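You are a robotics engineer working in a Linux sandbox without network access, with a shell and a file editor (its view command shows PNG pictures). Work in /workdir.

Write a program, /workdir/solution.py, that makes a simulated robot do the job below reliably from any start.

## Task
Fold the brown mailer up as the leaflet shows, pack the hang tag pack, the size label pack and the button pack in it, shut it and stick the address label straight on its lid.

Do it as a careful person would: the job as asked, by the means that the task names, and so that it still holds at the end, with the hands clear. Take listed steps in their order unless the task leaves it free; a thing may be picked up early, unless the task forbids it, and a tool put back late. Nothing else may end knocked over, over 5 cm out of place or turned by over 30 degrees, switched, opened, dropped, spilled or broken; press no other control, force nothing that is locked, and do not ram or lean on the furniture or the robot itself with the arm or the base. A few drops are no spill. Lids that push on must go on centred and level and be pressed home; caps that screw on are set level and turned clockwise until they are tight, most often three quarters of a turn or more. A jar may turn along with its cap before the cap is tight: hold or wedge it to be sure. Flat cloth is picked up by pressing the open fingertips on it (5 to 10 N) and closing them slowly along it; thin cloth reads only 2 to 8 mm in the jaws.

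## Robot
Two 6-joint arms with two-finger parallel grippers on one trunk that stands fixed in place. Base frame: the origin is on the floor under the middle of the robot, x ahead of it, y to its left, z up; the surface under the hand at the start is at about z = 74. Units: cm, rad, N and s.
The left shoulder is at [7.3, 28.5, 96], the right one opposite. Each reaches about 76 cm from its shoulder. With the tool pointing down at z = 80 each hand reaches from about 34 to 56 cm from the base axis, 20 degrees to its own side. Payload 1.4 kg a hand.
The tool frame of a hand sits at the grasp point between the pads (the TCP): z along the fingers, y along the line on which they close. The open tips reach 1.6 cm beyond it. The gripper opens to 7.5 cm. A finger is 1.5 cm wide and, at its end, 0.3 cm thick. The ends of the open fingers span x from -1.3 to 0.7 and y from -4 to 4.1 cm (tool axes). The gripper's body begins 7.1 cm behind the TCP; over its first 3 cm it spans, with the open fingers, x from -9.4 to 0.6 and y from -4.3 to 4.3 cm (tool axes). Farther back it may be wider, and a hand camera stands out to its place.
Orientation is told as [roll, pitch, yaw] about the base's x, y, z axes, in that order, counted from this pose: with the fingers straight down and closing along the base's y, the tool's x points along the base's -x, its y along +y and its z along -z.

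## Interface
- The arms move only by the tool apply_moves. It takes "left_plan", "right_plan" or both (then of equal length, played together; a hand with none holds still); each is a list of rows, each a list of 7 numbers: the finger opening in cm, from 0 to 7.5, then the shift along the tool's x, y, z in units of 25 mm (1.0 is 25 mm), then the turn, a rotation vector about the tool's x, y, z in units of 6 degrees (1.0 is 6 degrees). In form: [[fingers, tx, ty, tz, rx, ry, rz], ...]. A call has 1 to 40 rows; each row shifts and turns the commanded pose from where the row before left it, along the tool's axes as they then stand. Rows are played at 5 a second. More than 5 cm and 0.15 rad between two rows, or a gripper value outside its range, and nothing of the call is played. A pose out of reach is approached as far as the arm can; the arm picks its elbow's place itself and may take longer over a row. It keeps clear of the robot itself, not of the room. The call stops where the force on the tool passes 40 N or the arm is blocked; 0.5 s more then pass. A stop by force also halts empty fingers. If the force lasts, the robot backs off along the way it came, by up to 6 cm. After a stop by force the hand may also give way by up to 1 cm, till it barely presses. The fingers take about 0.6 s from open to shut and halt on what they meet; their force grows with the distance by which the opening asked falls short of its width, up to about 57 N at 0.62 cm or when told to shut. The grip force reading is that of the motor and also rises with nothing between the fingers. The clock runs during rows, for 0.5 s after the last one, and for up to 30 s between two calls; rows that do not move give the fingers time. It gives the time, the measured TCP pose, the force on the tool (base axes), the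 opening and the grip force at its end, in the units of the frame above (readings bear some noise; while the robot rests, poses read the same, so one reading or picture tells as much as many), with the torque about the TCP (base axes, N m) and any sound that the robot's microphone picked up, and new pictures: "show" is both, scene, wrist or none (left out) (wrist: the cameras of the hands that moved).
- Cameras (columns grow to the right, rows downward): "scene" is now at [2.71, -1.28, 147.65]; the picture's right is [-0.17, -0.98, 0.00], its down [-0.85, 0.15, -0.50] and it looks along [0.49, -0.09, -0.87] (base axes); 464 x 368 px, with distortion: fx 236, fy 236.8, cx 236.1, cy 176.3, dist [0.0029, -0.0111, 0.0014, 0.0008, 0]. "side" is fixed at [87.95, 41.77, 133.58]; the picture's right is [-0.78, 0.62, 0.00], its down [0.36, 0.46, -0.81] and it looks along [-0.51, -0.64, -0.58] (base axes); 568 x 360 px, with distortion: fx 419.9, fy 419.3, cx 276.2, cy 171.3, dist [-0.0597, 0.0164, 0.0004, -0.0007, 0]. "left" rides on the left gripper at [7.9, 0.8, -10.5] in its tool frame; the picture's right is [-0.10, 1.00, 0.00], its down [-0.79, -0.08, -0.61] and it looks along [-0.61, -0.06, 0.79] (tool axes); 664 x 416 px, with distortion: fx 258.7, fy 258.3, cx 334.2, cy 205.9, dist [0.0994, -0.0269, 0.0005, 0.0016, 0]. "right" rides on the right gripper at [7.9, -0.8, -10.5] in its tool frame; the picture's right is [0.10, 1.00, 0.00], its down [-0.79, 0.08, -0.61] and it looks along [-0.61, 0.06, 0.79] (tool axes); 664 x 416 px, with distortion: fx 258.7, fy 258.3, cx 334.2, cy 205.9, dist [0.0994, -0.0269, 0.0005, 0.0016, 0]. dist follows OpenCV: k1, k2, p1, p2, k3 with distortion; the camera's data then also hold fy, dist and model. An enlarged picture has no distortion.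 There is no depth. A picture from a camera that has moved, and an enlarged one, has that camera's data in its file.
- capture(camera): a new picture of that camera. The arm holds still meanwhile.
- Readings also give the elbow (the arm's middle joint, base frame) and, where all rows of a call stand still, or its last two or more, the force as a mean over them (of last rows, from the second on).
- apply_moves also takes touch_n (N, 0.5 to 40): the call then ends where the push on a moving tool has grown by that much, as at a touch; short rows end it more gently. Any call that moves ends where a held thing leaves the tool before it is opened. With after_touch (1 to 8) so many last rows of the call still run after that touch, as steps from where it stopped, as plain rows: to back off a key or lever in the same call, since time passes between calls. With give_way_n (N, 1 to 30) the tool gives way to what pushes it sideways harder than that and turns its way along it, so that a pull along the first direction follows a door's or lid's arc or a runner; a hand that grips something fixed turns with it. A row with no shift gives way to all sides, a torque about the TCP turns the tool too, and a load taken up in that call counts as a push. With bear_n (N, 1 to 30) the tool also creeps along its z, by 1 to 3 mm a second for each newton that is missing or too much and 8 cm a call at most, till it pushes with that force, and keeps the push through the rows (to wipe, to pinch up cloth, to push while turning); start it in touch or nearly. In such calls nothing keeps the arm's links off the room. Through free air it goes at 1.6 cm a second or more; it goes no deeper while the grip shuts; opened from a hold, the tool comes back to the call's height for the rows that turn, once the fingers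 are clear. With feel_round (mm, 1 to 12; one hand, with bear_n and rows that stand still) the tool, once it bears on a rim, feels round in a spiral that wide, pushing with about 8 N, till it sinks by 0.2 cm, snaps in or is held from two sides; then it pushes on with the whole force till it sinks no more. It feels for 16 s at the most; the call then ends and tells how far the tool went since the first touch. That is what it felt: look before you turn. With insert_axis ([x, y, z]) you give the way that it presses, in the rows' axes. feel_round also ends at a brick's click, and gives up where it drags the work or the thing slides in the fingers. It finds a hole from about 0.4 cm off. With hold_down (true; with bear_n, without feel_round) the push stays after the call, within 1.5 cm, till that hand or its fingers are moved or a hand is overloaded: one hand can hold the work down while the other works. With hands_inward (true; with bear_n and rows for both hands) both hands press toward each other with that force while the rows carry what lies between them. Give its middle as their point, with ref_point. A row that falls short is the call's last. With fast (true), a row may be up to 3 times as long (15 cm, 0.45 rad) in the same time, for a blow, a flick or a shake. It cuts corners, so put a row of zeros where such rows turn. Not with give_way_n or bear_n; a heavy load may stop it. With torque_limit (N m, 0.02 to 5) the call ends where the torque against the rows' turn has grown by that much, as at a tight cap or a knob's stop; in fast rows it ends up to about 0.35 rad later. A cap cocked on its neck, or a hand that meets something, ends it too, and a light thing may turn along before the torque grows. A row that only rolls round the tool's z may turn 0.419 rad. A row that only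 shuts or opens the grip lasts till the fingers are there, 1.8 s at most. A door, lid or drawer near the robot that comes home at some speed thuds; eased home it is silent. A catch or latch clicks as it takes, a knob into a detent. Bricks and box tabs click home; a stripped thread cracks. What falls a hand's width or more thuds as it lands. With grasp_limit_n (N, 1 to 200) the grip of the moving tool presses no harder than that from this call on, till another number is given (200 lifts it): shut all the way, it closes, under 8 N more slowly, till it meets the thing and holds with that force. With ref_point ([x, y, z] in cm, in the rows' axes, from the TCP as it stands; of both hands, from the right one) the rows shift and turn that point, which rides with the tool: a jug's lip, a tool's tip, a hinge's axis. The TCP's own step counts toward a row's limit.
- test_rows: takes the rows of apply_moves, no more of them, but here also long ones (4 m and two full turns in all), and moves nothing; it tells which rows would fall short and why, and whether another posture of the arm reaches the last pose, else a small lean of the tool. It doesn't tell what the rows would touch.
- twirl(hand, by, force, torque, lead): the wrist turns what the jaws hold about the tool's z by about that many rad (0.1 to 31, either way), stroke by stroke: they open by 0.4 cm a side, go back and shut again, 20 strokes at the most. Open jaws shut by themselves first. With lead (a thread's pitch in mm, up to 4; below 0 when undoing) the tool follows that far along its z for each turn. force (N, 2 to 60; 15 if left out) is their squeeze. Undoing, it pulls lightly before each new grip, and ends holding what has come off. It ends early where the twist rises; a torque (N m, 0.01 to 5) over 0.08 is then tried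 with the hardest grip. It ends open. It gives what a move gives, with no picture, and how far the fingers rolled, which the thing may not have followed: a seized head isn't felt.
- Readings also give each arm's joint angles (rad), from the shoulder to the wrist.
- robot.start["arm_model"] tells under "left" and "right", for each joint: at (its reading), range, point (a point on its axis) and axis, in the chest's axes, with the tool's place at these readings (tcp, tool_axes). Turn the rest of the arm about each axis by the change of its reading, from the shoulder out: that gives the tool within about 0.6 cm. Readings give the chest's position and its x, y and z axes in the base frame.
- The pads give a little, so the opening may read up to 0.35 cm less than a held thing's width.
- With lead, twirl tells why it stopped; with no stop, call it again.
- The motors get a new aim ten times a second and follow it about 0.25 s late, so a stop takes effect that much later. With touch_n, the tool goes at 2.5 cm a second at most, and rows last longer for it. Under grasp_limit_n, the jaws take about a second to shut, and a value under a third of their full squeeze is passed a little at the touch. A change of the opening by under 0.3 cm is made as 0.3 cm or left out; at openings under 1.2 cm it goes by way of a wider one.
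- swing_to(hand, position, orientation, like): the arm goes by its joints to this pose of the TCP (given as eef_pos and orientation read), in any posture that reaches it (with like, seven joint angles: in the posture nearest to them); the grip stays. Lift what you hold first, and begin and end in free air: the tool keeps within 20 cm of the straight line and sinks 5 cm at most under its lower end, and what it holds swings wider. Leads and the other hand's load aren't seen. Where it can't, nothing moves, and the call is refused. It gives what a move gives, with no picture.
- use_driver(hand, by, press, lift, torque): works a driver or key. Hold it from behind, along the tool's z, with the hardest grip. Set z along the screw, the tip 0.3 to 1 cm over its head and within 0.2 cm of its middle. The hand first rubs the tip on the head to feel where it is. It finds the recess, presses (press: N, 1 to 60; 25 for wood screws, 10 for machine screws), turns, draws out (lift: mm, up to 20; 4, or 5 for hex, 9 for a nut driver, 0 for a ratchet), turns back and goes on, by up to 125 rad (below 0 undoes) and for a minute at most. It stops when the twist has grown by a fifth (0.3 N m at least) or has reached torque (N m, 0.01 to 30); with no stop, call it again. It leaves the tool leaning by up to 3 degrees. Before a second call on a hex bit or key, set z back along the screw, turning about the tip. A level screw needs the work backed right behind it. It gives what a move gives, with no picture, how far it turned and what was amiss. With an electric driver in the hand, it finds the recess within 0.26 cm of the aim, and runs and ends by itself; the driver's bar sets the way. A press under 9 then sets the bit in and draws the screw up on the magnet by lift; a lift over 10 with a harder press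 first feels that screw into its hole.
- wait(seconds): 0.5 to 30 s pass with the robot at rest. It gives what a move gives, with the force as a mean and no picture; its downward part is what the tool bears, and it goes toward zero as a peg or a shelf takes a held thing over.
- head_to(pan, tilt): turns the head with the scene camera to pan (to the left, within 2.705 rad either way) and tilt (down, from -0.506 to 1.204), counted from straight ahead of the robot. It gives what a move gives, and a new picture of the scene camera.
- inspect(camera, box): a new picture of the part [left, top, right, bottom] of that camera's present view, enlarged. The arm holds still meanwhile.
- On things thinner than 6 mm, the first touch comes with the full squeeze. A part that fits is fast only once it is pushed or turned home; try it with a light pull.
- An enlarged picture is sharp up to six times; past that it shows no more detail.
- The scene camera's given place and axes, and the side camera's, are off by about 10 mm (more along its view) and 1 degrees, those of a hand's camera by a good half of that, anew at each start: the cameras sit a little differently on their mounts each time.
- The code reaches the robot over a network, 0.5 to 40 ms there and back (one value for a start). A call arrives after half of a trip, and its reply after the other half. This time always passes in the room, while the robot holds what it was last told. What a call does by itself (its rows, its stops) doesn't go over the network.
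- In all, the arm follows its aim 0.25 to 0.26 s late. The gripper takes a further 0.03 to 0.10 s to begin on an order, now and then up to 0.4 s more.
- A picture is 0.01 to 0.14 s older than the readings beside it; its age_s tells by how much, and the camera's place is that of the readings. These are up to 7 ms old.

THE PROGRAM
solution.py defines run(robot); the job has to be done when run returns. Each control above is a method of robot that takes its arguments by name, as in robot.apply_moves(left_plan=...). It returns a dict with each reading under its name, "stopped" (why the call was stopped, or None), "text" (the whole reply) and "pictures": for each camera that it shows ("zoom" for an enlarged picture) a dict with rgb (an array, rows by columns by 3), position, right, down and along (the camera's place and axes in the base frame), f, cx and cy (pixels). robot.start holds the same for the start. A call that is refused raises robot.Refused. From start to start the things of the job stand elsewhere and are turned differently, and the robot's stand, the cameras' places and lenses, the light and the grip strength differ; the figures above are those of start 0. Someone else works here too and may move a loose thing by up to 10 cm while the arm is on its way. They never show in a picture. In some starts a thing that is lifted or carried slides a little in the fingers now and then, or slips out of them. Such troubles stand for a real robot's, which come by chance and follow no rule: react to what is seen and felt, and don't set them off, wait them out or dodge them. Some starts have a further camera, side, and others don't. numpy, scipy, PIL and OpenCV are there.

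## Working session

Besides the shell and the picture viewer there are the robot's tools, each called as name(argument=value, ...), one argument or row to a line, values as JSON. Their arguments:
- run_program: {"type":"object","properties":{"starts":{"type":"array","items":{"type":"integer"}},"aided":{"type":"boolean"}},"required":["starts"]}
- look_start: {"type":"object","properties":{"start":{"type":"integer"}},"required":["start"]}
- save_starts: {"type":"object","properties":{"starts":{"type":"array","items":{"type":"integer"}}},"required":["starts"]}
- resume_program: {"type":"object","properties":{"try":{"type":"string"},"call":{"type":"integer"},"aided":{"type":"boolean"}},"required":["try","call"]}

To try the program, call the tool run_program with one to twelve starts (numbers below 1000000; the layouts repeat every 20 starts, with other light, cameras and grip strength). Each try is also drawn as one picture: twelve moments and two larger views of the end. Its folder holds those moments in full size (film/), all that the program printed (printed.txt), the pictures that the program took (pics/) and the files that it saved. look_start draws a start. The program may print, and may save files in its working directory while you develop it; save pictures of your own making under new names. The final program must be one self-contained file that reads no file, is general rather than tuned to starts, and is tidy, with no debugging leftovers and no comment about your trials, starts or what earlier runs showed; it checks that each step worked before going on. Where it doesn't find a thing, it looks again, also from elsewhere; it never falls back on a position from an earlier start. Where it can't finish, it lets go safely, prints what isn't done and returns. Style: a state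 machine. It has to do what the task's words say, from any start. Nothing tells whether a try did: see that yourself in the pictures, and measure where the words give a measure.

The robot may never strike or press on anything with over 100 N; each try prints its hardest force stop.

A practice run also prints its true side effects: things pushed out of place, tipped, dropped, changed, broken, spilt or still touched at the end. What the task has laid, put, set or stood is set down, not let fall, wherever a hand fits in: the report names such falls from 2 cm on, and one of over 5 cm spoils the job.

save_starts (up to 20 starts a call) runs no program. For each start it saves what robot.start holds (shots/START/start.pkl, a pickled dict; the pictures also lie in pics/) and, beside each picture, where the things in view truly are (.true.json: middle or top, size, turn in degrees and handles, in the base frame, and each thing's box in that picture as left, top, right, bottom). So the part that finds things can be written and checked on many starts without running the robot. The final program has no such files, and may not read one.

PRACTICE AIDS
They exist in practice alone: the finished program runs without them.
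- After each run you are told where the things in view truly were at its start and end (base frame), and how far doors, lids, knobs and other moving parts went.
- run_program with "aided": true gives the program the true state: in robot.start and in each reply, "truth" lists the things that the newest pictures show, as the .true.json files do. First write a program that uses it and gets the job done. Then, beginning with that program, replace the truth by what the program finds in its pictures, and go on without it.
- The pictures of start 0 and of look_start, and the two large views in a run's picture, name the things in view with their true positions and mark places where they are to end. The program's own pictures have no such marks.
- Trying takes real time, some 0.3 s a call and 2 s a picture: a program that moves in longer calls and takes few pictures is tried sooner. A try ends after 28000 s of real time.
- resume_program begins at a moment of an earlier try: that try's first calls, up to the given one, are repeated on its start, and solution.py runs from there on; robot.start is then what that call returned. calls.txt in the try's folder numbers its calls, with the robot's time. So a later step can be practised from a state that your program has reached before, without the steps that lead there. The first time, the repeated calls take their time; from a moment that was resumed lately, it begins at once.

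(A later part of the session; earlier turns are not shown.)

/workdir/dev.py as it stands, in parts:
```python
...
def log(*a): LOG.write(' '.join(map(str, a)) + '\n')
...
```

```bash
cd /workdir && ls runs | tail -5; d=runs/132_start176; ls $d | head -30; ls $d/pics | wc -l; cat $d/log.txt | cut -c1-230 | head -150
```

```text
130_start176
130_start178
130_start179
131_start176
132_start176
calls.txt
ck.txt
d0580_look.pkl
d0643_look.pkl
d0656_look.pkl
d0687_look.pkl
d0696_look.pkl
film
film.png
log.txt
pics
printed.txt
solution.py
88
RESUME 557 827.3 827.3
- 557 roll_wall right
  TR 561 roll_wall0 ro=38.0 rt=-0.3 ri=52.4 box [40.2 -5.1] -1 0 | r g=1.60 gf=0 tip=[  2.82 -15.52   7.41] f=[ 2.  1. -2.] read=[-0. -0.  0.]
        goal tip [  2.91 -15.47   7.32] asked g 1.60 lag 0.1
  TR 563 roll_wall ro=50.3 rt=1.7 ri=69.4 box [40.2 -5.1] -1 0 | r g=4.84 gf=0 tip=[  2.95 -13.3    8.1 ] f=[ 1.  1. -1.] read=[-0. -1.  2.]
        goal tip [  2.91 -13.26   7.97] asked g 4.80 lag 0.1
  TR 565 roll_wall ro=54.4 rt=3.7 ri=84.8 box [40.2 -5.1] -1 0 | r g=7.25 gf=0 tip=[  2.97 -11.07   7.33] f=[ 1.  1. -1.] read=[ 1. -0.  2.]
        goal tip [  2.91 -11.01   7.23] asked g 7.20 lag 0.1
  TR 567 roll_wall ro=54.2 rt=3.4 ri=89.6 box [40.3 -5.1] -1 0 | r g=7.50 gf=0 tip=[ 2.92 -8.35  6.05] f=[ 1.  2. -1.] read=[-2. -2. -0.]
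        goal tip [ 2.91 -7.96  6.28] asked g 7.50 lag 0.4
  TR 569 roll_wall1 ro=46.6 rt=2.3 ri=109.2 box [40.2 -4.7] -2 0 | r g=6.13 gf=7 tip=[ 2.61 -7.65  3.88] f=[-1.  1. -1.] read=[-2. -3.  0.]
        goal tip [ 2.91 -6.97  4.82] asked g 6.00 lag 1.1
  TR 571 roll_wall2 ro=74.0 rt=1.4 ri=113.2 box [40.4 -5. ] -1 0 | r g=6.02 gf=52 tip=[ 2.72 -6.79  2.85] f=[-2. -3.  2.] read=[-0. -1.  0.]
        goal tip [ 2.91 -8.34  2.86] asked g 1.50 lag 1.5
PRINT While locking the side walls: the right wall does not fold between the fingers
- 571 recover
  LOOK 580 t=848 [40.1 -4.7] -5  | pred base=0 front=78 back=87 lid=-0 | front=80 back=87 tuck=5 lfe=85 lbe=84 lo=36 li=34 rfe=87 rbe=85 ro=40 ri=66 | share 0.73
- 580 roll_wall right
  TR 584 roll_wall0 ro=40.8 rt=1.6 ri=65.5 box [40.  -4.8] -4 0 | r g=1.57 gf=0 tip=[  2.91 -14.27   7.63] f=[ 2.  2. -2.] read=[-1. -1.  3.]
        goal tip [  2.91 -14.2    7.43] asked g 1.60 lag 0.2
  TR 586 roll_wall ro=54.9 rt=2.7 ri=77.8 box [40.  -4.8] -4 0 | r g=4.76 gf=0 tip=[  3.11 -12.16   7.65] f=[ 1.  1. -0.] read=[-0. -0.  1.]
        goal tip [  2.91 -12.07   7.41] asked g 4.80 lag 0.3
  TR 588 roll_wall ro=55.7 rt=5.0 ri=95.4 box [40.  -4.8] -4 0 | r g=7.17 gf=0 tip=[  2.97 -10.22   6.41] f=[ 1.  2. -2.] read=[-0. -0.  2.]
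        goal tip [  2.91 -10.11   6.26] asked g 7.20 lag 0.2
  TR 590 roll_wall ro=69.4 rt=5.9 ri=101.0 box [40.  -4.8] -4 0 | r g=7.45 gf=0 tip=[ 3.01 -7.81  5.14] f=[ 1.  1. -1.] read=[-0. -2. -1.]
        goal tip [ 2.91 -7.63  5.13] asked g 7.50 lag 0.2
  TR 592 roll_wall1 ro=80.2 rt=6.1 ri=107.2 box [39.9 -4.7] -4 0 | r g=6.02 gf=4 tip=[ 2.78 -6.91  4.75] f=[ 1.  1. -2.] read=[ 1. -2. -0.]
        goal tip [ 2.91 -6.97  4.82] asked g 6.00 lag 0.2
  TR 594 roll_wall2 ro=91.4 rt=-3.7 ri=116.8 box [41.3 -4.4] 2 0 | r g=2.44 gf=52 tip=[ 5.08 -6.57  6.28] f=[  5.   1. -12.] read=[ -8. -11.  15.]
        goal tip [ 2.91 -8.34  2.86] asked g 1.50 lag 4.2
  TR 596 roll_wall3 ro=91.3 rt=-2.5 ri=116.7 box [41.4 -4.2] 2 0 | r g=2.44 gf=53 tip=[ 4.94 -6.63  5.51] f=[  9.   1. -22.] read=[-11.  -9.  25.]
        goal tip [ 2.7  -8.45  1.9 ] asked g 1.30 lag 4.4
  TR 600 press4 ro=90.2 rt=9.5 ri=124.3 box [41.6 -4.2] 2 0 | r g=1.29 gf=2 tip=[ 5.98 -7.1   6.86] f=[-0. -1. -3.] read=[-1. -1.  4.]
        goal tip [ 5.72 -7.26  6.69] asked g 1.30 lag 0.3
  TR 603 press4 ro=90.4 rt=22.2 ri=131.1 box [41.6 -4.2] 2 0 | r g=1.37 gf=7 tip=[ 5.48 -7.34  5.47] f=[  2.  -2. -21.] read=[-4.  0. 21.]
        goal tip [ 5.7  -7.2   5.95] asked g 1.30 lag 0.6
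  TR 607 press4 ro=90.5 rt=55.8 ri=122.2 box [41.6 -4.2] 2 0 | r g=1.46 gf=11 tip=[ 5.59 -7.62  3.58] f=[ -3.  -2. -19.] read=[ 1. -1. 21.]
        goal tip [ 5.31 -7.39  4.2 ] asked g 1.30 lag 0.7
   STOP 608 stopped in row 7 (right hand): the held thing left the tool; the commanded pose is now the measured one
  TR 612 press4 ro=90.4 rt=59.3 ri=120.2 box [41.5 -4.3] 1 0 | r g=1.40 gf=8 tip=[ 5.6  -7.56  3.2 ] f=[ 0. -1. -2.] read=[-1. -1.  4.]
        goal tip [ 5.67 -7.81  3.34] asked g 1.30 lag 0.3
  TR 615 press4 ro=90.4 rt=60.6 ri=119.0 box [41.4 -4.3] 1 0 | r g=1.48 gf=13 tip=[ 4.92 -7.62  1.54] f=[ -1.  -3. -16.] read=[ 1. -3. 20.]
        goal tip [ 5.28 -7.65  2.58] asked g 1.30 lag 1.1
   STOP 621 stopped in row 3 (right hand): the held thing left the tool; the commanded pose is now the measured one
   STOP 633 stopped in row 3 (right hand): the held thing left the tool; the commanded pose is now the measured one
   SOUND 636 heard: click, click
   seat right True calls 40 4/15 4/6 4/4 20/14 26/22 28/23 28/23 28/21 4/3 4/4 4/4 20/15 26/21 30/27 30/32 28/33 25/29 25/28 26/26 28/29 8/17 8/14 8/13 20/25 23/28 25/32 24/31 23/29 23/29 24/26 27/31 26/31
  LOOK 643 t=922 [40.1 -5.1] -4  | pred ro=90 rt=85 ri=95 | front=88 back=88 tuck=3 lfe=84 lbe=82 lo=32 li=34 rfe=90 rbe=90 ro=90 rt=82 ri=101 rw=3 | share 0.77
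- 646 pinch_wall right
  LOOK 656 t=938 [40.  -5.1] -3  | pred back=87 | front=88 back=88 tuck=2 lfe=84 lbe=83 lo=33 li=35 rfe=90 rbe=90 ro=90 rt=78 ri=102 | share 0.78
- 656 roll_wall left
  TR 660 roll_wall0 lo=34.0 lt=0.9 li=33.8 box [40.  -5.1] -4 0 | l g=1.57 gf=0 tip=[ 2.84 16.88  6.31] f=[-1.  1.  1.] read=[ 1. -0. -2.]
        goal tip [ 2.91 16.81  6.54] asked g 1.60 lag 0.2
  TR 662 roll_wall lo=59.8 lt=1.2 li=34.1 box [40.  -5.1] -4 0 | l g=4.82 gf=0 tip=[ 2.76 14.32  7.86] f=[ 1. -1. -0.] read=[-2.  1.  0.]
        goal tip [ 2.91 14.27  7.98] asked g 4.80 lag 0.2
  TR 664 roll_wall lo=79.4 lt=2.8 li=38.8 box [40.  -5.1] -4 0 | l g=7.22 gf=0 tip=[ 2.66 11.51  7.23] f=[ 1. -1. -1.] read=[-1.  2.  1.]
        goal tip [ 2.91 11.51  7.44] asked g 7.20 lag 0.3
  TR 666 roll_wall lo=90.4 lt=7.8 li=55.8 box [40.  -5.1] -4 0 | l g=7.50 gf=0 tip=[2.99 8.13 6.29] f=[ 1. -2. -2.] read=[-1.  1.  3.]
        goal tip [2.91 7.96 6.28] asked g 7.50 lag 0.2
  TR 668 roll_wall1 lo=90.4 lt=12.1 li=94.6 box [40.  -5.1] -4 0 | l g=6.02 gf=0 tip=[2.86 7.   4.73] f=[ 0. -1. -3.] read=[ 0. -0.  3.]
        goal tip [2.91 6.97 4.82] asked g 6.00 lag 0.1
  TR 670 roll_wall2 lo=90.4 lt=40.1 li=128.0 box [40.  -5.1] -3 0 | l g=1.60 gf=5 tip=[2.72 7.91 3.04] f=[ 2. -1. -3.] read=[ 0.  2. -0.]
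        goal tip [2.91 8.34 2.86] asked g 1.50 lag 0.5
   STOP 671 stopped in row 5 (left hand): the held thing left the tool; the commanded pose is now the measured one
  TR 673 roll_wall3 lo=90.4 lt=53.0 li=122.3 box [40.1 -5.1] -3 0 | l g=1.23 gf=2 tip=[2.84 8.28 1.9 ] f=[ 0.  1. -9.] read=[ 1. -2. 14.]
        goal tip [2.7  8.45 1.9 ] asked g 1.30 lag 0.2
  TR 677 press4 lo=90.4 lt=56.8 li=121.4 box [40.1 -5.1] -3 0 | l g=1.29 gf=5 tip=[2.87 8.45 1.96] f=[-1.  2. -1.] read=[-1.  1.  3.]
        goal tip [2.89 8.89 2.07] asked g 1.30 lag 0.4
   SOUND 679 heard: click, click
  TR 680 press4 lo=90.4 lt=80.1 li=100.2 box [40.1 -5.1] -3 0 | l g=1.26 gf=4 tip=[2.44 8.69 1.2 ] f=[  2.   2. -19.] read=[-0.  0. 24.]
        goal tip [2.66 8.66 1.61] asked g 1.30 lag 0.5
   seat left True calls 7 4/4 4/1 4/3 20/20 25/24
  LOOK 687 t=969 [40.1 -5.2] -3  | pred lo=90 lt=85 li=95 | front=89 back=89 lfe=90 lbe=90 lo=90 lt=78 li=101 lw=3 rfe=90 rbe=90 ro=90 rt=78 ri=103 | share 0.81
  LOOK 696 t=980 [40.1 -5.2] -4  | pred  | front=89 back=87 lfe=90 lbe=90 lo=90 lt=78 li=101 rfe=90 rbe=90 ro=90 rt=76 ri=103 | share 0.94
PRINT Gave up exp. Not done: packing the packs; folding the lid's wings; shutting the lid; sticking the label on; pressing the label down
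label in box frame [12.34 33.99  7.5 ] 19.0 0
END PACKS 696 979.7
```

```bash
cd /workdir && cat dev.py aid.py; cat off.py; cat mon.py
```

```text
# ---------------------------------------------------------------- DEV ONLY
import sys, pickle, base64, zlib, time, traceback
np.set_printoptions(precision=2, suppress=True, linewidth=200)
LOG = open('log.txt', 'w', buffering=1)
def log(*a): LOG.write(' '.join(map(str, a)) + '\n')
def short(n): return ''.join(w[0] for w in n.split()) if ' ' in n else n
def keyof(n): return n.replace('brown mailer ', '').replace(' wall top', ' top').replace(' wall', '').replace(' flap', '').replace('lid wing', 'wing')
def packed_view(v): return dict(png=cv2.imencode('.png', v.rgb)[1], p=v.p, R=v.R, focal=v.focal, middle=v.middle, lens=v.lens, white=v.white)
class Counting:
    def __init__(s, r): s._r = r; s.n = 0; s.start = r.start; s.Refused = r.Refused; s.truth = {}; s.t = 0
    def __getattr__(s, k):
        f = getattr(s._r, k)
        def g(**kw):
            if k == 'apply_moves' and globals().get('TESTROWS', 1):
                P = {a: b for a, b in kw.items() if a.endswith('_plan')}
                if max(np.abs(np.array(b)[:, 1:]).max() for b in P.values()) > 0.02:
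                    t = s._r.test_rows(**P)['text']; s.n += 1
                    if 'short' in t: log('   SHORT', s.n, sys._getframe(3).f_code.co_name, sys._getframe(4).f_code.co_name, re.sub(r'row (\d+)(, \d+)*', r'r\1', t).replace('\n', ' ')[:150])
            s.n += 1; r = f(**kw); s.t = r.get('time_s', s.t)
            if r.get('stopped'): log('   STOP', s.n, r['stopped'][:260])
            for l in r.get('text', '').split('\n'):
                if 'out of reach' in l: log('   SHORT', s.n, '<'.join(sys._getframe(k).f_code.co_name for k in range(2, 6)).replace('move<', '').replace('traced_', ''), l.replace('out of reach, approached as far as the arm can: ', '')[:130], 'of', max([len(b) for a, b in kw.items() if a.endswith('_plan')] or [0]))
            if r.get('pictures'): s.truth.update({t['name']: t for t in r.get('truth', [])})
            for l in r.get('text', '').split('\n'):
                if any(w in l.lower() for w in ('sound', 'heard', 'click', 'thud', 'microph')): log('   SOUND', s.n, l[:90])
            return r
        return g
class Dev(Job):
    def __init__(s, robot):
        ck = globals().get('CKPT'); robot = Counting(robot); s.gauge = None; s.saved = 0
        if not ck or robot.start['time_s'] < 1: Job.__init__(s, robot); return
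        d = min((pickle.loads(zlib.decompress(base64.b64decode(c))) for c in ck), key=lambda d: abs(d['hands']['last']['time_s'] - robot.start['time_s']) + abs(vec(*d['hands']['last']['right_eef_pos']) - robot.start['right_eef_pos']).sum())
        s.holding = {}; s.__dict__.update(d['job']); s.robot = robot; robot.n = d['n']; s.state = State[s.state]; s.held = {h: (n, Stop(*x)) for h, (n, x) in s.held.items()}; s.holding = {h: Stop(*x) for h, x in s.holding.items()}
        log('RESUME', d['n'], d['hands']['last']['time_s'], robot.start['time_s'])
        s.hands = object.__new__(Hands); s.hands.__dict__.update(d['hands']); s.hands.robot = robot; s.hands.arm = {}
        for h in SIDE: a = s.hands.arm[h] = object.__new__(Arm); a.__dict__.update(d['arm'][h])
    def ck(s):
        H = {k: v for k, v in s.hands.__dict__.items() if k not in ('robot', 'arm')}; H['last'] = {k: v for k, v in H['last'].items() if k not in ('pictures', 'truth')}
        J = {k: v for k, v in s.__dict__.items() if k not in ('robot', 'hands')}; J['state'] = s.state.name; J['holding'] = {h: tuple(x) for h, x in s.holding.items()}; J['held'] = {h: (n, tuple(x)) for h, (n, x) in s.held.items()}
        d = dict(job=J, hands=H, arm={h: a.__dict__ for h, a in s.hands.arm.items()}, n=s.robot.n)
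        open('ck.txt', 'a').write(f"{s.robot.n} {s.state.name} " + base64.b64encode(zlib.compress(pickle.dumps(d))).decode() + '\n')
    def save(s, tag, views, **more):
        s.saved += 1
        pickle.dump(dict(tag=tag, n=s.robot.n, views=[packed_view(v) for v in views], truth=dict(s.robot.truth), gauge=s.gauge, **more), open(f'd{s.robot.n:04d}_{tag}.pkl', 'wb'))
    def st(s, tag, *hs, part=TIP):
        for h in hs or SIDE:
            p, R = s.hands.pose(h); c, Rc = s.hands.goal(h); B = yawed(s.yaw)
            log('  ', s.robot.n, tag, h[0], 'tip', s.where(h, part), 'e', (p + R @ part - c - Rc @ part) @ B, 'er %.0f' % np.degrees(np.linalg.norm(rotvec(R @ Rc.T))), 'f', (s.hands.force(h) @ B).round(1), 'read', (vec(*s.hands.last[h + '_contact_force']) @ B).round(0), 'g', s.hands.width(h))
    def zoom(s, cam='side', p=(0, 0, 5), rad=14):
        if cam not in s.robot.start['pictures'] and cam == 'side' and not globals().get('CKPT'): cam = 'scene'
        v = View(s.robot.capture(camera=cam)['pictures'][cam], vec(0, 0)); P = s.world(p); x, y = v.pixels(P); r = v.focal[0] * rad / np.linalg.norm(P - v.p); rx = r * v.size[0] / v.size[1]
        s.robot.inspect(camera=cam, box=[int(max(0, x - rx)), int(max(0, y - r)), int(min(v.size[0], x + rx)), int(min(v.size[1], y + r))])
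    def set_gauge(s):
        t = s.robot.truth['brown mailer']; s.gauge = vec(*t['centre'][:2], 74), s.centre.copy(), wrap(s.yaw - t['yaw'] - 90)
    def gauged(s, p, yaw):
        t0, c0, dy = s.gauge
        return c0 + yawed(dy) @ (vec(*p) - t0), wrap(yaw + 90 + dy)
BOUNDS={(36.6,-10.0):(24,75,-56),(36.6,4.3):(18,75,-46),(25.5,-2.3):(15,63,-44),(34.1,-11.2):(17,68,-48),(38.0,-3.7):(25.5,77,-44),(33.2,3.2):(19,70,-43),(42.5,4.9):(25,77,-44),(44.1,2.3):(26.5,81,-43),(39.3,2.0):(24,77,-44),(39.2,0.7):(21,74,-42),(38.8,2.1):(29.5,77,-44),(51.0,-2.3):(25,78,-43),(43.3,2.2):(20,74,-45),(26.7,4.0):(15,66,-44),(41.5,-3.3):(29.5,85,-44),(31.3,-1.1):(17,68,-45),(38.9,0.1):(24.5,70,-45),(25.3,1.1):(15,68,-44),(33.7,3.9):(21,71,-45),(34.7,-0.9):(21,71,-45)}
def fmt(folds, keys=None): return ' '.join(f"{short(k)}={v:.0f}" for k, v in folds.items() if (abs(v) > 1.5 if keys is None else k in keys))
def logged(cls, names):
    for n in names:
        def w(s, *a, _f=getattr(cls, n), _n=n, **k):
            log(f'- {s.robot.n} {_n}', *[x for x in a if isinstance(x, (str, int, float))]); return _f(s, *a, **k)
        setattr(cls, n, w)
def stepped(cls):
    for st in list(State)[:-1]:
        def w(s, _f=getattr(cls, 'do_' + st.name.lower())):
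            s.ck(); return _f(s)
        setattr(cls, 'do_' + st.name.lower(), w)
class Logged(Dev): pass
logged(Logged, 'fold_back_ear raise_front crease_inner_wall set_front fold_front_ear crease_outer_wall hold_back_up roll_wall crease_wings flatten_wings crease_tuck shut_lid raise_lid shift_hold slide_blank carry_box take_pack shift_pack draw_pack_in pack take_label stick_label rub_label recover pinch_wall'.split())
stepped(Logged)
def true_state(s):
    T = s.robot.truth; t = T.get('brown mailer')
    folds = {keyof(k): v['now'] for k, v in T.items() if 'now' in v and keyof(k) in PANELS}
    if t: c, y = s.gauged(t['centre'], t['yaw']); return vec(*c[:2], TABLE), y, folds, t['tilt']
    return None, None, folds, None
class Aided(Logged):
    def find_bounds(s):
        s.save('over', [s.overview()], centre=s.centre, yaw=s.yaw); s.set_gauge(); s.robot.inspect(camera='scene', box=[150, 20, 330, 140])
        f, l, w = BOUNDS[min(BOUNDS, key=lambda k: np.linalg.norm(s.gauge[0][:2] - k))]; d = s.gauge[1] - s.gauge[0]
        s.table_front, s.wall, s.leaflet = f, w, np.linspace((l, -25, 0), (l, 25, 0), 40); log('gauge', s.gauge, 'bounds', f, l, w)
    def calibrate_hand(s, h):
        r = Job.calibrate_hand(s, h); log('cal', h, '%.2f' % r, np.degrees(s.hands.arm[h].errors[:6]).round(1)); return r
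    def true_pack(s, n):
        t = s.robot.truth.get(n); return t and s.gauged(t['centre'], t['yaw'] - 90)
    def true_label(s):
        t = s.robot.truth.get('address label'); return t and s.gauged(t['centre'], t['yaw'])
    def find_packs(s, names):
        s.park(); s.robot.truth.clear(); o = s.overview(); first = not getattr(s, 'had_packs', 0); s.had_packs = 1
        if any(n not in s.robot.truth for n in names):
            s.travel('right', Stop(vec(27, -28, TABLE + 24), down(180), 7.5)); s.save('hsearch', [s.hand_view('right')])
        for n in names:
            s.packs.pop(n, None); p = s.true_pack(n); log('   pack', n, p)
            if p:
                s.packs[n] = p
                if first: s.save('pack', [s.close_up(o, block(*p, (14, 14, 2)))], name=n)
    def find_label(s):
        s.park(); o = s.overview(); s.label = s.true_label(); log('   label', s.label)
        s.save('label', [s.close_up(o, block(*s.label, (14, 14, 2))), o])
    def look(s, *changed):
        s.robot.truth.clear(); before = s.centre, s.yaw, dict(s.folds)
        for h in SIDE: s.travel(h, LOOKOUT[h])
        frames = panel_frames(s.folds)
        points = [s.world(frames[name][0] @ vec(u, v, 0) + frames[name][1]) for name, (*_, outline) in PANELS.items() for u, v in outline]
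        views = [s.close_up(s.overview(), points, 10)] + [s.hand_view(h) for h in SIDE]
        c, y, folds, tilt = true_state(s)
        if c is None or any(k not in folds for k in changed if k in PANELS and k != 'base'):
            try: s.robot.capture(camera='side'); c, y, folds, tilt = true_state(s)
            except s.robot.Refused: pass
        s.save('look', views, centre=before[0], yaw=before[1], folds=before[2], changed=changed, packs=dict(s.packs), packed=list(s.packed), label=s.label, state=s.state.name)
        if c is not None: s.centre, s.yaw = c, y
        s.folds.update(folds)
        log(f'  LOOK {s.robot.n} t={s.robot.t:.0f}', c if c is None else c[:2].round(1), '%.0f' % s.yaw, f'TILT {tilt}' if tilt else '', '| pred', fmt(before[2], changed[:4]), '|', fmt(folds), '| hidden', ' '.join(short(k) for k in PANELS if k not in folds and k != 'base'))
def aided_run(robot, cls=None):
    s = (cls or Aided)(robot); G = globals()
    def fit_pack(view, n, c, y): s.save('hpack', [view], name=n, guess=(c, y)); return s.true_pack(n)
    def fit_label(view, c, y): s.save('hlabel', [view], guess=(c, y)); return s.true_label()
    def fit_hanging_label(view, expected, axes): s.save('hang', [view], expected=expected, axes=axes); log('   hang', expected, s.true_label()); return 0, 0, 0
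    G.update(fit_pack=fit_pack, fit_label=fit_label, fit_hanging_label=fit_hanging_label, print=lambda *a: log('PRINT', *a))
    try: s.run()
    except Exception: log(traceback.format_exc())
    t = s.robot.truth.get('address label'); m = s.robot.truth.get('brown mailer')
    if t and m: log('label in box frame', (vec(*t['centre']) - vec(*m['centre'][:2], 74)) @ yawed(m['yaw'] + 90), wrap(t['yaw'] - m['yaw']), t['tilt'])
    log('END', s.state.name, s.robot.n, s.robot.t)
def tr(s, tag, keys, h=None, cams=('side', 'scene'), hs=()):
    """log the truth of some creases, taking as few pictures as needed"""
    s.robot.truth.clear()
    for c in ([h] if h else []) + list(cams):
        try: s.robot.capture(camera=c)
        except s.robot.Refused: continue
        c_, y, folds, tilt = true_state(s)
        if all(k in folds for k in keys): break
    log('  TR', s.robot.n, tag, ' '.join(f"{short(k)}={folds[k]:.1f}" if k in folds else short(k) + '=?' for k in keys), '' if c_ is None else f'box {c_[:2].round(1)} {y:.0f} {tilt}',
        *[f"| {x[0]} g={s.hands.width(x):.2f} gf={s.hands.last[x + '_grasp_force']:.0f} tip={s.where(x).round(2)} f={(s.hands.force(x) @ yawed(s.yaw)).round(0)} read={(vec(*s.hands.last[x + '_contact_force']) @ yawed(s.yaw)).round(0)}" for x in hs or ([h] if h else [])])
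    return folds
Dev.tr = tr
class Checked(Logged):
    def find_bounds(s):
        Job.find_bounds(s); s.set_gauge(); s.robot.inspect(camera='scene', box=[150, 20, 330, 140])
        log('gauge', s.gauge, 'bounds', s.table_front, s.wall, s.leaflet[:, 0].min(), BOUNDS[min(BOUNDS, key=lambda k: np.linalg.norm(s.gauge[0][:2] - k))])
    calibrate_hand = Aided.calibrate_hand; true_pack = Aided.true_pack; true_label = Aided.true_label
    def find_packs(s, names):
        Job.find_packs(s, names); o = []
        for n in names:
            p, t = s.packs.get(n), s.true_pack(n)
            o.append(short(n) + (' MISSING' if p is None else f' {p[0][:2].round(0)} {p[1]:.0f}') + ('' if p is not None and t is not None and np.linalg.norm(p[0] - t[0]) < .6 else f' TRUE {t}'))
        log('   packs', *o)
    def find_label(s):
        Job.find_label(s); log('   label', s.label, s.true_label())
    def look(s, *changed):
        s.robot.truth.clear(); before = s.centre, s.yaw, dict(s.folds); G = globals(); real = G['track_mailer']; got = []
        def spy(views, guesses, ch): r = real(views, guesses, ch); got.append((views, guesses, r)); return r
        G['track_mailer'] = spy
        try: return Job.look(s, *changed)
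        finally:
            G['track_mailer'] = real
            if got:
                s.save('look', got[0][0], centre=before[0], yaw=before[1], folds=before[2], guesses=got[0][1], changed=changed, packs=dict(s.packs), packed=list(s.packed), label=s.label, state=s.state.name)
                c, y, folds, tilt = true_state(s); bad = [f'{short(k)}={s.folds[k]:.0f}/{v:.0f}' for k, v in folds.items() if abs(s.folds[k] - v) > 6]
                if c is not None and (np.linalg.norm(c - s.centre) > .45 or abs(wrap(y - s.yaw)) > 1.5): bad.append(f'{c[:2].round(1)} {y:.0f}')
                log(f'  LOOK {s.robot.n} t={s.robot.t:.0f}', s.centre[:2].round(1), '%.0f' % s.yaw, f'TILT {tilt}' if tilt else '', '| pred', fmt(before[2], changed[:4]), '|', fmt({**s.folds, **folds}), '| share', *['%.2f' % g[2][1] for g in got], *(['WRONG'] + bad if bad else []))
TRACE = {}; FELT = []
def traced_move(s, h, stops, **how):
    r = Job.move(s, h, stops, **how); who = sys._getframe(1).f_code.co_name
    if who == 'press': FELT.append(f"{-stops[0].push[2]:.0f}/{np.linalg.norm(s.hands.last[h + '_contact_force']):.0f}")
    if who in TRACE: s.tr(who, TRACE[who], cams=('side', 'scene', 'right'), hs=(h,))
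    return r
def seat(s, h):
    n = s.robot.n; FELT.clear(); r = None
    try: r = Job.seat_tabs(s, h); return r
    finally: log('   seat', h, r, 'calls', s.robot.n - n, *FELT)
Checked.move = traced_move; Checked.seat_tabs = seat
def checked_run(robot, cls=None):
    s = (cls or Checked)(robot); G = globals(); real = dict(G)
    def fit_hanging_label(view, expected, axes):
        s.save('hang', [view], expected=expected, axes=axes); r = real['fit_hanging_label'](view, expected, axes); t = s.true_label(); log('   hang', r, 'true', t and ((t[0] - expected) @ axes, wrap(t[1] - s.yaw))); return r
    G.update(fit_hanging_label=fit_hanging_label, print=lambda *a: log('PRINT', *a))
    try: s.run()
    except Exception: log(traceback.format_exc())
    t = s.robot.truth.get('address label'); m = s.robot.truth.get('brown mailer')
    if t and m: log('label in box frame', (vec(*t['centre']) - vec(*m['centre'][:2], 74)) @ yawed(m['yaw'] + 90), wrap(t['yaw'] - m['yaw']), t['tilt'])
    log('END', s.state.name, s.robot.n, s.robot.t)
import pickle,glob,sys,time,json
for f in ('p1_core','p2_see','p2b_track','p3_bench','p4_fold','p5_job'): exec(compile(open(f'/workdir/{f}.py').read(),f+'.py','exec'))
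np.set_printoptions(precision=2,suppress=True,linewidth=200)
def start(n): return pickle.load(open(f'/workdir/shots/{n}/start.pkl','rb'))
def unview(d):
    v=View(dict(rgb=cv2.imdecode(d['png'],1),position=d['p'],right=d['R'][:,0],down=d['R'][:,1],along=d['R'][:,2],f=d['focal'][0],fy=d['focal'][1],cx=d['middle'][0],cy=d['middle'][1],dist=d['lens']),d['white']); return v
def load(f):
    d=pickle.load(open(f,'rb')); d['views']=[unview(v) for v in d['views']]; d['file']=f; return d
def gauged(g,p,yaw):
    t0,c0,dy=g; return c0+yawed(dy)@(vec(*p)-t0),wrap(yaw+90+dy)
def montage(ims,cols,W,out='/workdir/v/m.png',aspect=.66):
    L=[]
    for i in ims:
        H=int(W*aspect); k=min(W/i.shape[1],H/i.shape[0]); i=cv2.resize(i,None,fx=k,fy=k,interpolation=cv2.INTER_AREA if k<1 else cv2.INTER_CUBIC)
        o=np.zeros((H,W,3),np.uint8); o[:i.shape[0],:i.shape[1]]=i[:H,:W]; L.append(o)
    L+=[L[0]*0]*(-len(L)%cols); cv2.imwrite(out,np.vstack([np.hstack(L[r:r+cols]) for r in range(0,len(L),cols)])[...,::-1])
import zlib,base64
def ckpt(run,call=None):
    L=[l.split() for l in open(sorted(glob.glob(f'/workdir/runs/{run}*'))[-1]+'/ck.txt')]
    l=[x for x in L if call is None or int(x[0])<=call][-1]; return pickle.loads(zlib.decompress(base64.b64decode(l[2])))
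class FakeRobot:
    class Refused(Exception): pass
    def reply(s):
        H=s.job.hands; r=dict(H.last); r.update(text='click click',stopped=None)
        for h in SIDE:
            p,R=H.arm[h].chain(H.want[h])[:2]
            r[h+'_eef_pos']=p; r[h+'_orientation']=Rotation.from_matrix(R@down(180).T).as_euler('xyz'); r[h+'_joint angles']=np.insert(H.want[h],2,0); r[h+'_grip_width']=H.opening[h]
        return r
    def apply_moves(s,**k): return s.reply()
    def swing_to(s,**k): return s.reply()
def job_at(run,call=None,cls=None):
    d=ckpt(run,call); s=object.__new__(cls or Job); s.__dict__.update(d['job']); s.robot=FakeRobot(); s.robot.job=s; s.state=State[s.state]; s.n=d['n']
    s.held={h:(n,Stop(*x)) for h,(n,x) in s.held.items()}; s.holding={h:Stop(*x) for h,x in s.holding.items()}
    s.hands=object.__new__(Hands); s.hands.__dict__.update(d['hands']); s.hands.robot=s.robot; s.hands.arm={}
    for h in SIDE: a=s.hands.arm[h]=object.__new__(Arm); a.__dict__.update(d['arm'][h])
    return s
import sys,glob,cv2,numpy as np
# mon.py run pattern cols width [i j k...]
d=sorted(glob.glob(f'/workdir/runs/{sys.argv[1]}*'))[-1]; f=sorted(sum([glob.glob(f'{d}/pics/*{p}*.png') for p in sys.argv[2].split(',')],[]))
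cols=int(sys.argv[3]); W=int(sys.argv[4])
if len(sys.argv)>5: f=eval('f['+sys.argv[5]+']') if ':' in sys.argv[5] else [f[int(i)] for i in sys.argv[5:]]
ims=[]
for x in f:
    i=cv2.imread(x); H=int(W*0.66); k=min(W/i.shape[1],H/i.shape[0]); i=cv2.resize(i,None,fx=k,fy=k,interpolation=cv2.INTER_AREA if k<1 else cv2.INTER_CUBIC)
    i=(255*(i/255.)**0.75).astype(np.uint8)
    o=np.zeros((H,W,3),np.uint8); o[:i.shape[0],:i.shape[1]]=i[:H,:W]; cv2.putText(o,x.split('/')[-1][:-4],(3,14),0,.5,(0,0,255),1); ims.append(o)
ims+=[ims[0]*0]*(-len(ims)%cols)
cv2.imwrite('/workdir/v/m.png',np.vstack([np.hstack(ims[r:r+cols]) for r in range(0,len(ims),cols)])); print(d,len(f))
```

```bash
cd /workdir && ls runs/132_start176/pics | head -60; sed -n 1,75p p2_see.py
```

```text
614_right.json
614_right.png
618_side.json
618_side.png
620_side.json
620_side.png
622_side.json
622_side.png
624_side.json
624_side.png
626_side.json
626_side.png
628_side.json
628_side.png
635_scene.json
635_scene.png
636_zoom.json
636_zoom.png
637_right.json
637_right.png
641_side.json
641_side.png
643_side.json
643_side.png
645_side.json
645_side.png
647_side.json
647_side.png
649_side.json
649_side.png
651_side.json
651_side.png
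653_side.json
653_side.png
657_side.json
657_side.png
660_side.json
660_side.png
664_side.json
664_side.png
669_side.json
669_side.png
672_side.json
672_side.png
699_scene.json
699_scene.png
700_zoom.json
700_zoom.png
701_right.json
701_right.png
712_scene.json
712_scene.png
713_zoom.json
713_zoom.png
714_left.json
714_left.png
718_side.json
718_side.png
720_side.json
720_side.png

# ---------------------------------------------------------------- the mailer's shape

def both_sides(half):
    return half + [(u, -v) for u, v in half[::-1]]


def panel_table():
    """name: (parent, point on the crease, crease axis, outline), all on the flat blank."""
    notch = [(-11.85 + 1.05 * s, 1.05 * c) for c, s in map(cos_sin, (90, 60, 30, 0))]
    corner = [(26.0 + 2.45 * s, 4.8 + 2.45 * c) for c, s in map(cos_sin, (0, 22, 45, 68, 90))]
    panels = {
        "base": (None, (0, 0), (0, 1), both_sides([(-5.67, 8.83), (5.67, 8.83)])),
        "front": ("base", (-5.67, 0), (0, 1), both_sides(notch + [(-11.85, 8.5), (-5.67, 8.5)])),
        "back": ("base", (5.67, 0), (0, -1), both_sides([(5.67, 8.5), (11.97, 8.5)])),
        "lid": ("back", (11.97, 0), (0, -1), both_sides([(11.97, 7.66), (22.9, 7.66)])),
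        "tuck": ("lid", (22.95, 0), (0, -1), both_sides([(22.95, 7.25)] + corner)),
    }
    ear = [(5.98, 8.5), (5.98, 13.4), (6.3, 13.65), (10.15, 13.65), (11.5, 11.3), (11.75, 8.5)]
    inner = [(5.35, 15.81), (5.1, 21.8), (4.05, 21.8), (3.9, 22.1), (2.1, 22.1), (1.9, 21.8)]
    wing = [(12.15, 7.66), (12.4, 8.6), (12.8, 9.6), (13.5, 10.6), (15.0, 12.0), (16.7, 13.0), (20.3, 13.0), (22.25, 7.66)]
    for side, s in SIDE.items():
        for name, parent, crease, outline in (
                ("front ear", "front", 8.5, [(-u, v) for u, v in ear]),
                ("back ear", "back", 8.5, ear),
                ("outer", "base", 8.83, [(-5.8, 8.83), (-5.8, 15.1), (5.8, 15.1), (5.8, 8.83)]),
                ("top", side + " outer", 15.14, [(-5.4, 15.14), (-5.4, 15.81), (5.4, 15.81), (5.4, 15.14)]),
                ("inner", side + " top", 15.81, inner + [(-u, v) for u, v in inner[::-1]]),
                ("wing", "lid", 7.66, wing)):
            panels[f"{side} {name}"] = (parent, (0, s * crease), (s, 0), [(u, s * v) for u, v in outline])
    return panels


PANELS = panel_table()
CARD, WALL_TOP, LID_TOP = 0.3, 6.65, 6.4
GRID, GRID_ORIGIN = 20, vec(22, 30)      # cells per cm, and the base's middle, in maps of the flat blank


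def panel_frames(folds):
    """Each panel's turn and shift from the flat blank to where the creases' angles put it."""
    frames = {"base": (np.eye(3), np.zeros(3))}
    for name, (parent, point, axis, _) in PANELS.items():
        if parent:
            (R, t), pivot = frames[parent], vec(*point, CARD / 2)
            turn = rot(vec(*axis, 0) * np.radians(folds[name]))
            frames[name] = R @ turn, t + R @ (pivot - turn @ pivot)
    return frames


def outline_map():
    """Signed distance from the flat blank's outline, negative inside."""
    inside = np.zeros((60 * GRID, 60 * GRID), np.uint8)
    for *_, outline in PANELS.values():
        cv2.fillPoly(inside, [np.round((np.array(outline) + GRID_ORIGIN) * GRID).astype(np.int32)], 1)
    inside = cv2.morphologyEx(inside, cv2.MORPH_CLOSE, np.ones((7, 7)))
    signed = cv2.distanceTransform(1 - inside, cv2.DIST_L2, 5) - cv2.distanceTransform(inside, cv2.DIST_L2, 5)
    return cv2.GaussianBlur(signed / GRID, (0, 0), 1)


def filled(outline, spacing):
    """Points all over a panel."""
    corners = np.array(outline, np.float32)
    grid = np.mgrid[-12:29:spacing, -22:22.5:spacing].reshape(2, -1).T
    rim = [np.linspace(a, b, int(np.linalg.norm(b - a) / spacing) + 2) for a, b in zip(corners, np.roll(corners, 1, 0))]
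    points = np.vstack(rim + [[p] for p in grid if cv2.pointPolygonTest(corners, tuple(p), False) > 0])
    return np.c_[points, np.full(len(points), CARD / 2)]


OUTLINE = outline_map()
PANEL_POINTS = {name: filled(outline, 1.2) for name, (*_, outline) in PANELS.items()}


# ---------------------------------------------------------------- pictures

CARD_TINT = vec(0.43, 0.19)              # ln(R/B) and ln(R/G), over those of the table
```

```bash
cd /workdir && cat > /tmp/m.py <<'E'
import cv2,numpy as np,json
fs=[618,620,622,624,626,628,641,643,645,647,649,651]
ims=[]
for f in fs:
    i=cv2.imread(f'/workdir/runs/132_start176/pics/{f}_side.png'); 
    i=i[70:260,130:400]
    i=cv2.resize(i,None,fx=1.75,fy=1.75,interpolation=cv2.INTER_CUBIC); i=(255*(i/255.)**.75).astype(np.uint8); cv2.putText(i,str(f),(3,14),0,.5,(0,0,255),1); ims.append(i)
cv2.imwrite('/workdir/v/m.png',np.vstack([np.hstack(ims[r:r+3]) for r in range(0,12,3)]))
E
python3 /tmp/m.py
```

```text
(no output)
```

View /workdir/v/m.png

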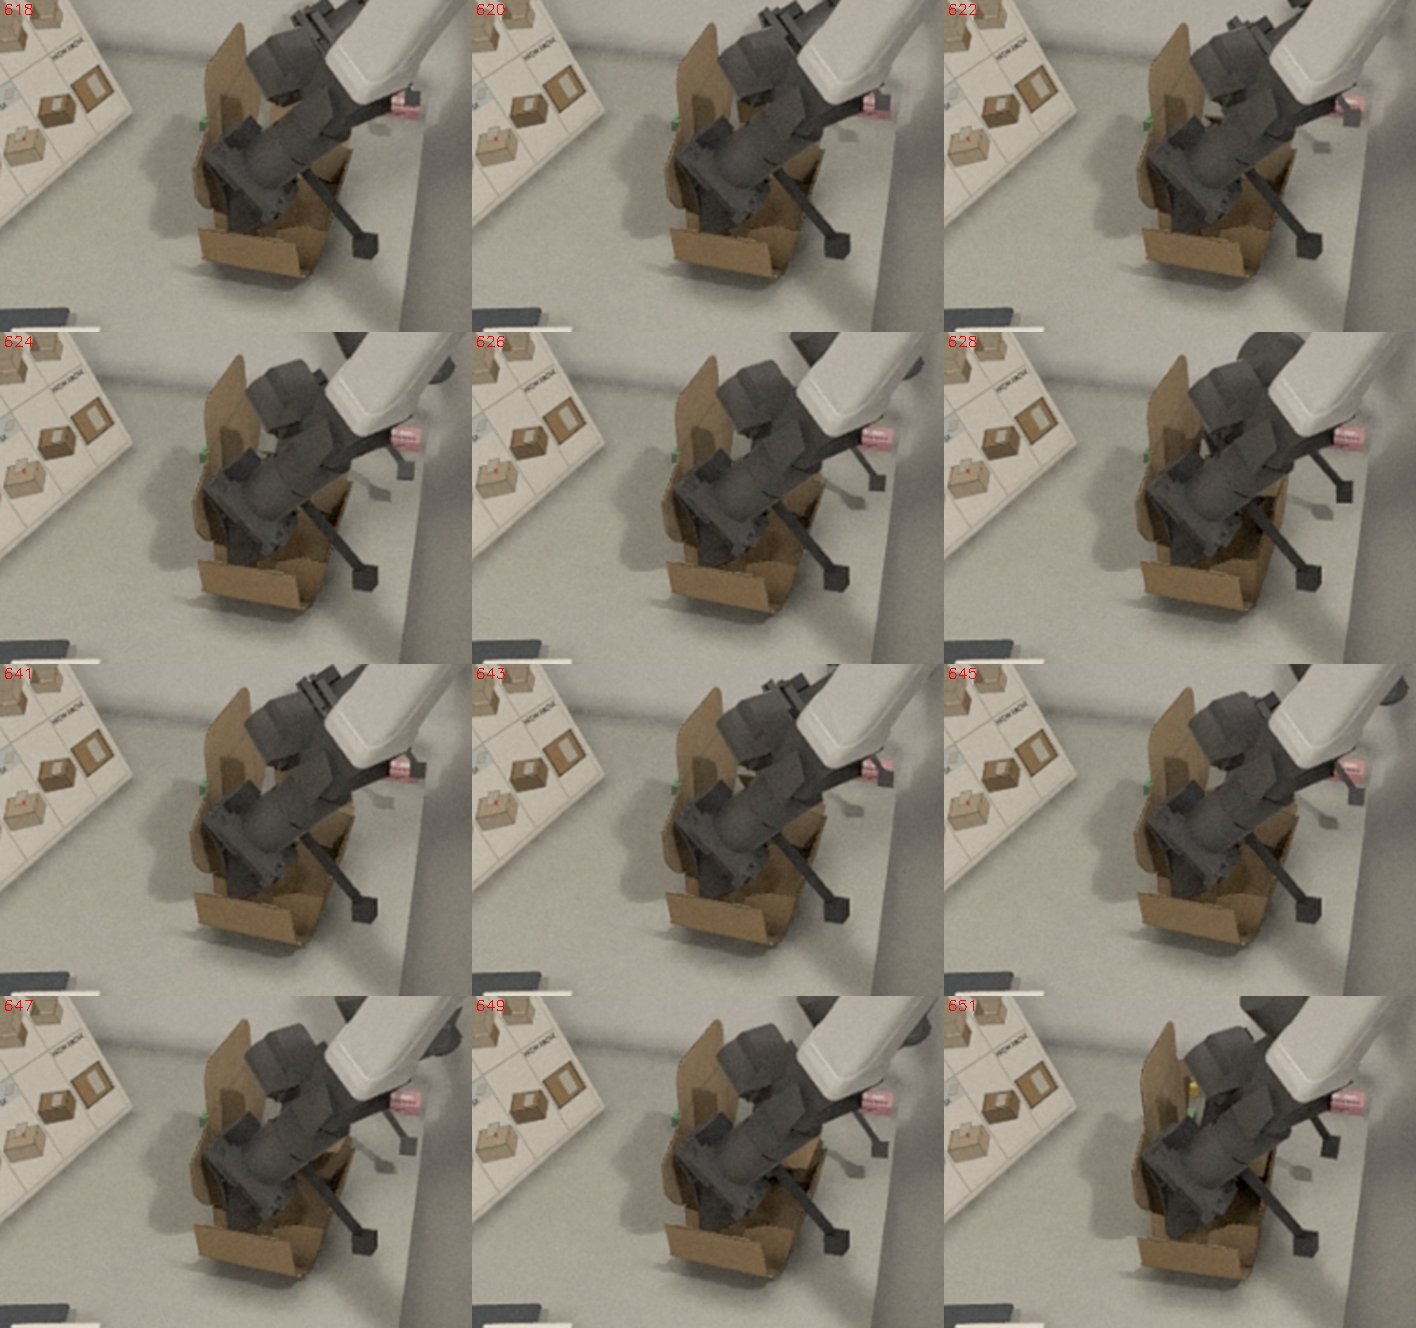

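```bash
cd /workdir
for d in runs/128_start* runs/130_start*; do echo -n "$(basename $d): "; python3 - $d <<'E'
import sys,re
L=open(sys.argv[1]+'/log.txt').read().split('\n'); last=''; o=[]
for i,l in enumerate(L):
    if 'LOOK' in l: last=l
    if ' roll_wall ' in l and l.startswith('-'):
        h=l.split()[-1][0]; f=dict(re.findall(r'(\w+)=(-?\d+)',last.split('|')[2]))
        seat=next((x for x in L[i+1:i+8] if 'seat' in x),'')
        o.append(f"{h} o{f.get(h+'o')} t{f.get(h+'t',0)} i{f.get(h+'i')} {' '.join(seat.split()[2:5:2])}")
print(' | '.join(o))
E
done; diff <(sed -n '/def roll_wall/,/def seat_tabs/p' old/p4_fold.py) /dev/null | head -50
```

```text
128_start143: r o41 t0 i35 True 8 | l o34 t0 i36  | l o33 t0 i37  | l o33 t0 i37  | l o33 t0 i36 True 5
128_start144: r o40 t0 i32  | l o39 t0 i36 True 6
128_start145: r o41 t0 i34 True 13 | l o42 t0 i34 True 5
128_start146: r o42 t2 i28 True 12 | l o35 t0 i35 True 5
128_start148: r o41 t0 i34 True 20 | l o39 t0 i34 True 5
128_start149: r o41 t0 i33 True 8 | l o35 t0 i35 True 4
128_start150: r o41 t0 i35 True 21 | l o35 t0 i34 True 4
128_start152: r o42 t0 i32 True 21 | l o39 t0 i34 True 5
128_start154: r o42 t0 i35 True 11 | l o37 t0 i36 True 5
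128_start155: r o41 t0 i33 True 20 | l o35 t0 i31 True 5
128_start157: r o40 t0 i37 True 10 | l o37 t0 i37 True 4
128_start158: r o41 t0 i35 None 7 | r o52 t21 i80  | r o53 t23 i83  | r o46 t19 i74  | r o50 t32 i72 
130_start160: r o39 t0 i33 True 17 | l o33 t-2 i36 True 5
130_start161: r o39 t0 i43 False 46 | r o39 t0 i66 False 46 | r o22 t24 i79  | r o22 t24 i79  | r o22 t23 i79  | r o22 t23 i80 
130_start162: r o41 t0 i34 True 17 | l o38 t-3 i52 None 4 | l o51 t28 i70 None 5 | l o32 t25 i74 False 48 | l o13 t36 i61 None 5 | l o14 t36 i50 None 36 | l o6 t35 i56 False 46
130_start163: r o42 t0 i35 True 14 | l o40 t0 i36  | l o89 t14 i88 None 6 | l o89 t4 i88  | l o87 t4 i86 
130_start165: r o40 t0 i34 True 17 | l o38 t0 i52 True 16
130_start167: r o42 t0 i33 True 14 | l o39 t0 i35 True 5
130_start169: r o41 t0 i34 True 9 | l o40 t0 i35 True 6
130_start171: r o42 t0 i34 True 14 | l o41 t0 i36 True 6
130_start173: r o41 t0 i34 True 14 | l o41 t0 i34 True 7
130_start176: r o38 t0 i48 False 46 | r o39 t2 i70 None 12 | r o47 t0 i69 True 12 | l o15 t0 i36 True 5
130_start178: r o39 t0 i32 True 17 | l o38 t0 i37 True 7
130_start179: r o41 t0 i36 True 14 | l o36 t0 i42 True 6
1,37d0
<     def roll_wall(self, h):
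<         """One fingertip rolls the inner wall over the ears while the other backs the outer wall; then the palm presses the tabs home."""
<         hands, s, forward, radius = self.hands, SIDE[h], ahead(46) @ down(180), 4.3
<         outer0, top0, inner0 = (self.folds[f"{h} {name}"] for name in ("outer", "top", "inner"))
< 
<         def rolling(outer, top, inner, off=0.0, load=1):
<             outer, top, inner = max(outer, outer0), max(top, top0), max(top + inner, top0 + inner0) - max(top, top0)
<             folds = {h + " outer": outer, h + " top": top, h + " inner": inner}
<             (Q, t), (P, c) = self.frame(h + " inner", folds), self.frame(h + " outer", folds)
<             lead = Q @ vec(2.7, s * (15.81 + radius), 0) + t
<             across = lead - (P @ vec(2.7, s * 11.4, -0.1) + c)
<             lean = np.clip(np.degrees(np.arctan2(across[2], -s * across[1])), 2, np.interp(outer, [45, 85], [38, 54]))
<             g = np.clip(across @ P[:, 2] / cos_sin(lean + outer - 90)[0], np.clip(np.linalg.norm(across), 1.3, 5), 7.5)
<             g = min(g, np.interp(outer - outer0, [0, 30], [1.6, 7.5]))
<             closing = np.clip((top + inner - 125) / 30, 0, 1)
<             push = (1 - closing) * moment(0.24, inner, inner0 - 3) / radius * Q[:, 2] + (outer > 85) * vec(0.3, -1.5 * s, -2 * closing)
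<             return self.at(lead - off * Q[:, 2], leftward(-s * lean) @ forward, g, vec(0.3, -s * g / 2, 1.6), load * push)
< 
<         def astride(z, g, force=0, u=2.7):
<             return self.at((u, s * 8.45, z), forward, g, TIP, -force * UP)._replace(part=PALM)
< 
<         clear = rolling(0, 0, 0, off=2, load=0)
<         self.travel(h, clear._replace(p=clear.p + yawed(self.yaw) @ vec(-3, 2 * s, 6)))
<         self.move(h, [clear._replace(p=clear.p + yawed(self.yaw) @ vec(-2, 1.5 * s, 1)), clear, rolling(0, 0, 0, load=0)])
<         self.move(h, [rolling(*x) for x in ((55, 3, 36), (70, 6, 44), (85, 8, 60), (88, 10, 74), (89, 12, 88))])
<         self.move(h, [rolling(*x) for x in ((89, 12, 104), (89, 12, 118), (89, 18, 126), (90, 32, 125), (90, 48, 124))])
<         self.move(h, [astride(2.2, 1.3, 6), astride(1.9, 1.3, 12), astride(1.9, 1.3, 12)])
<         try:
<             home = self.seat_tabs(h)
<         except Trouble:
<             home = hands.clicks >= 2
<             self.move(OTHER[h], self.holding[OTHER[h]])
<         self.folds.update(zip((h + " outer", h + " top", h + " inner"), (90, 85, 95) if home else (52, 36, 75)))
<         self.move(h, [Stop(*hands.pose(h), 1.3, -3 * UP, PALM), astride(2.7, 1.3)], options=dict(grasp_limit_n=200))
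<         self.move(h, [astride(2.7, 3 if home else 7)] * 3 + [astride(11, None, u=-4.3)])
< 
<     def seat_tabs(self, h):
```

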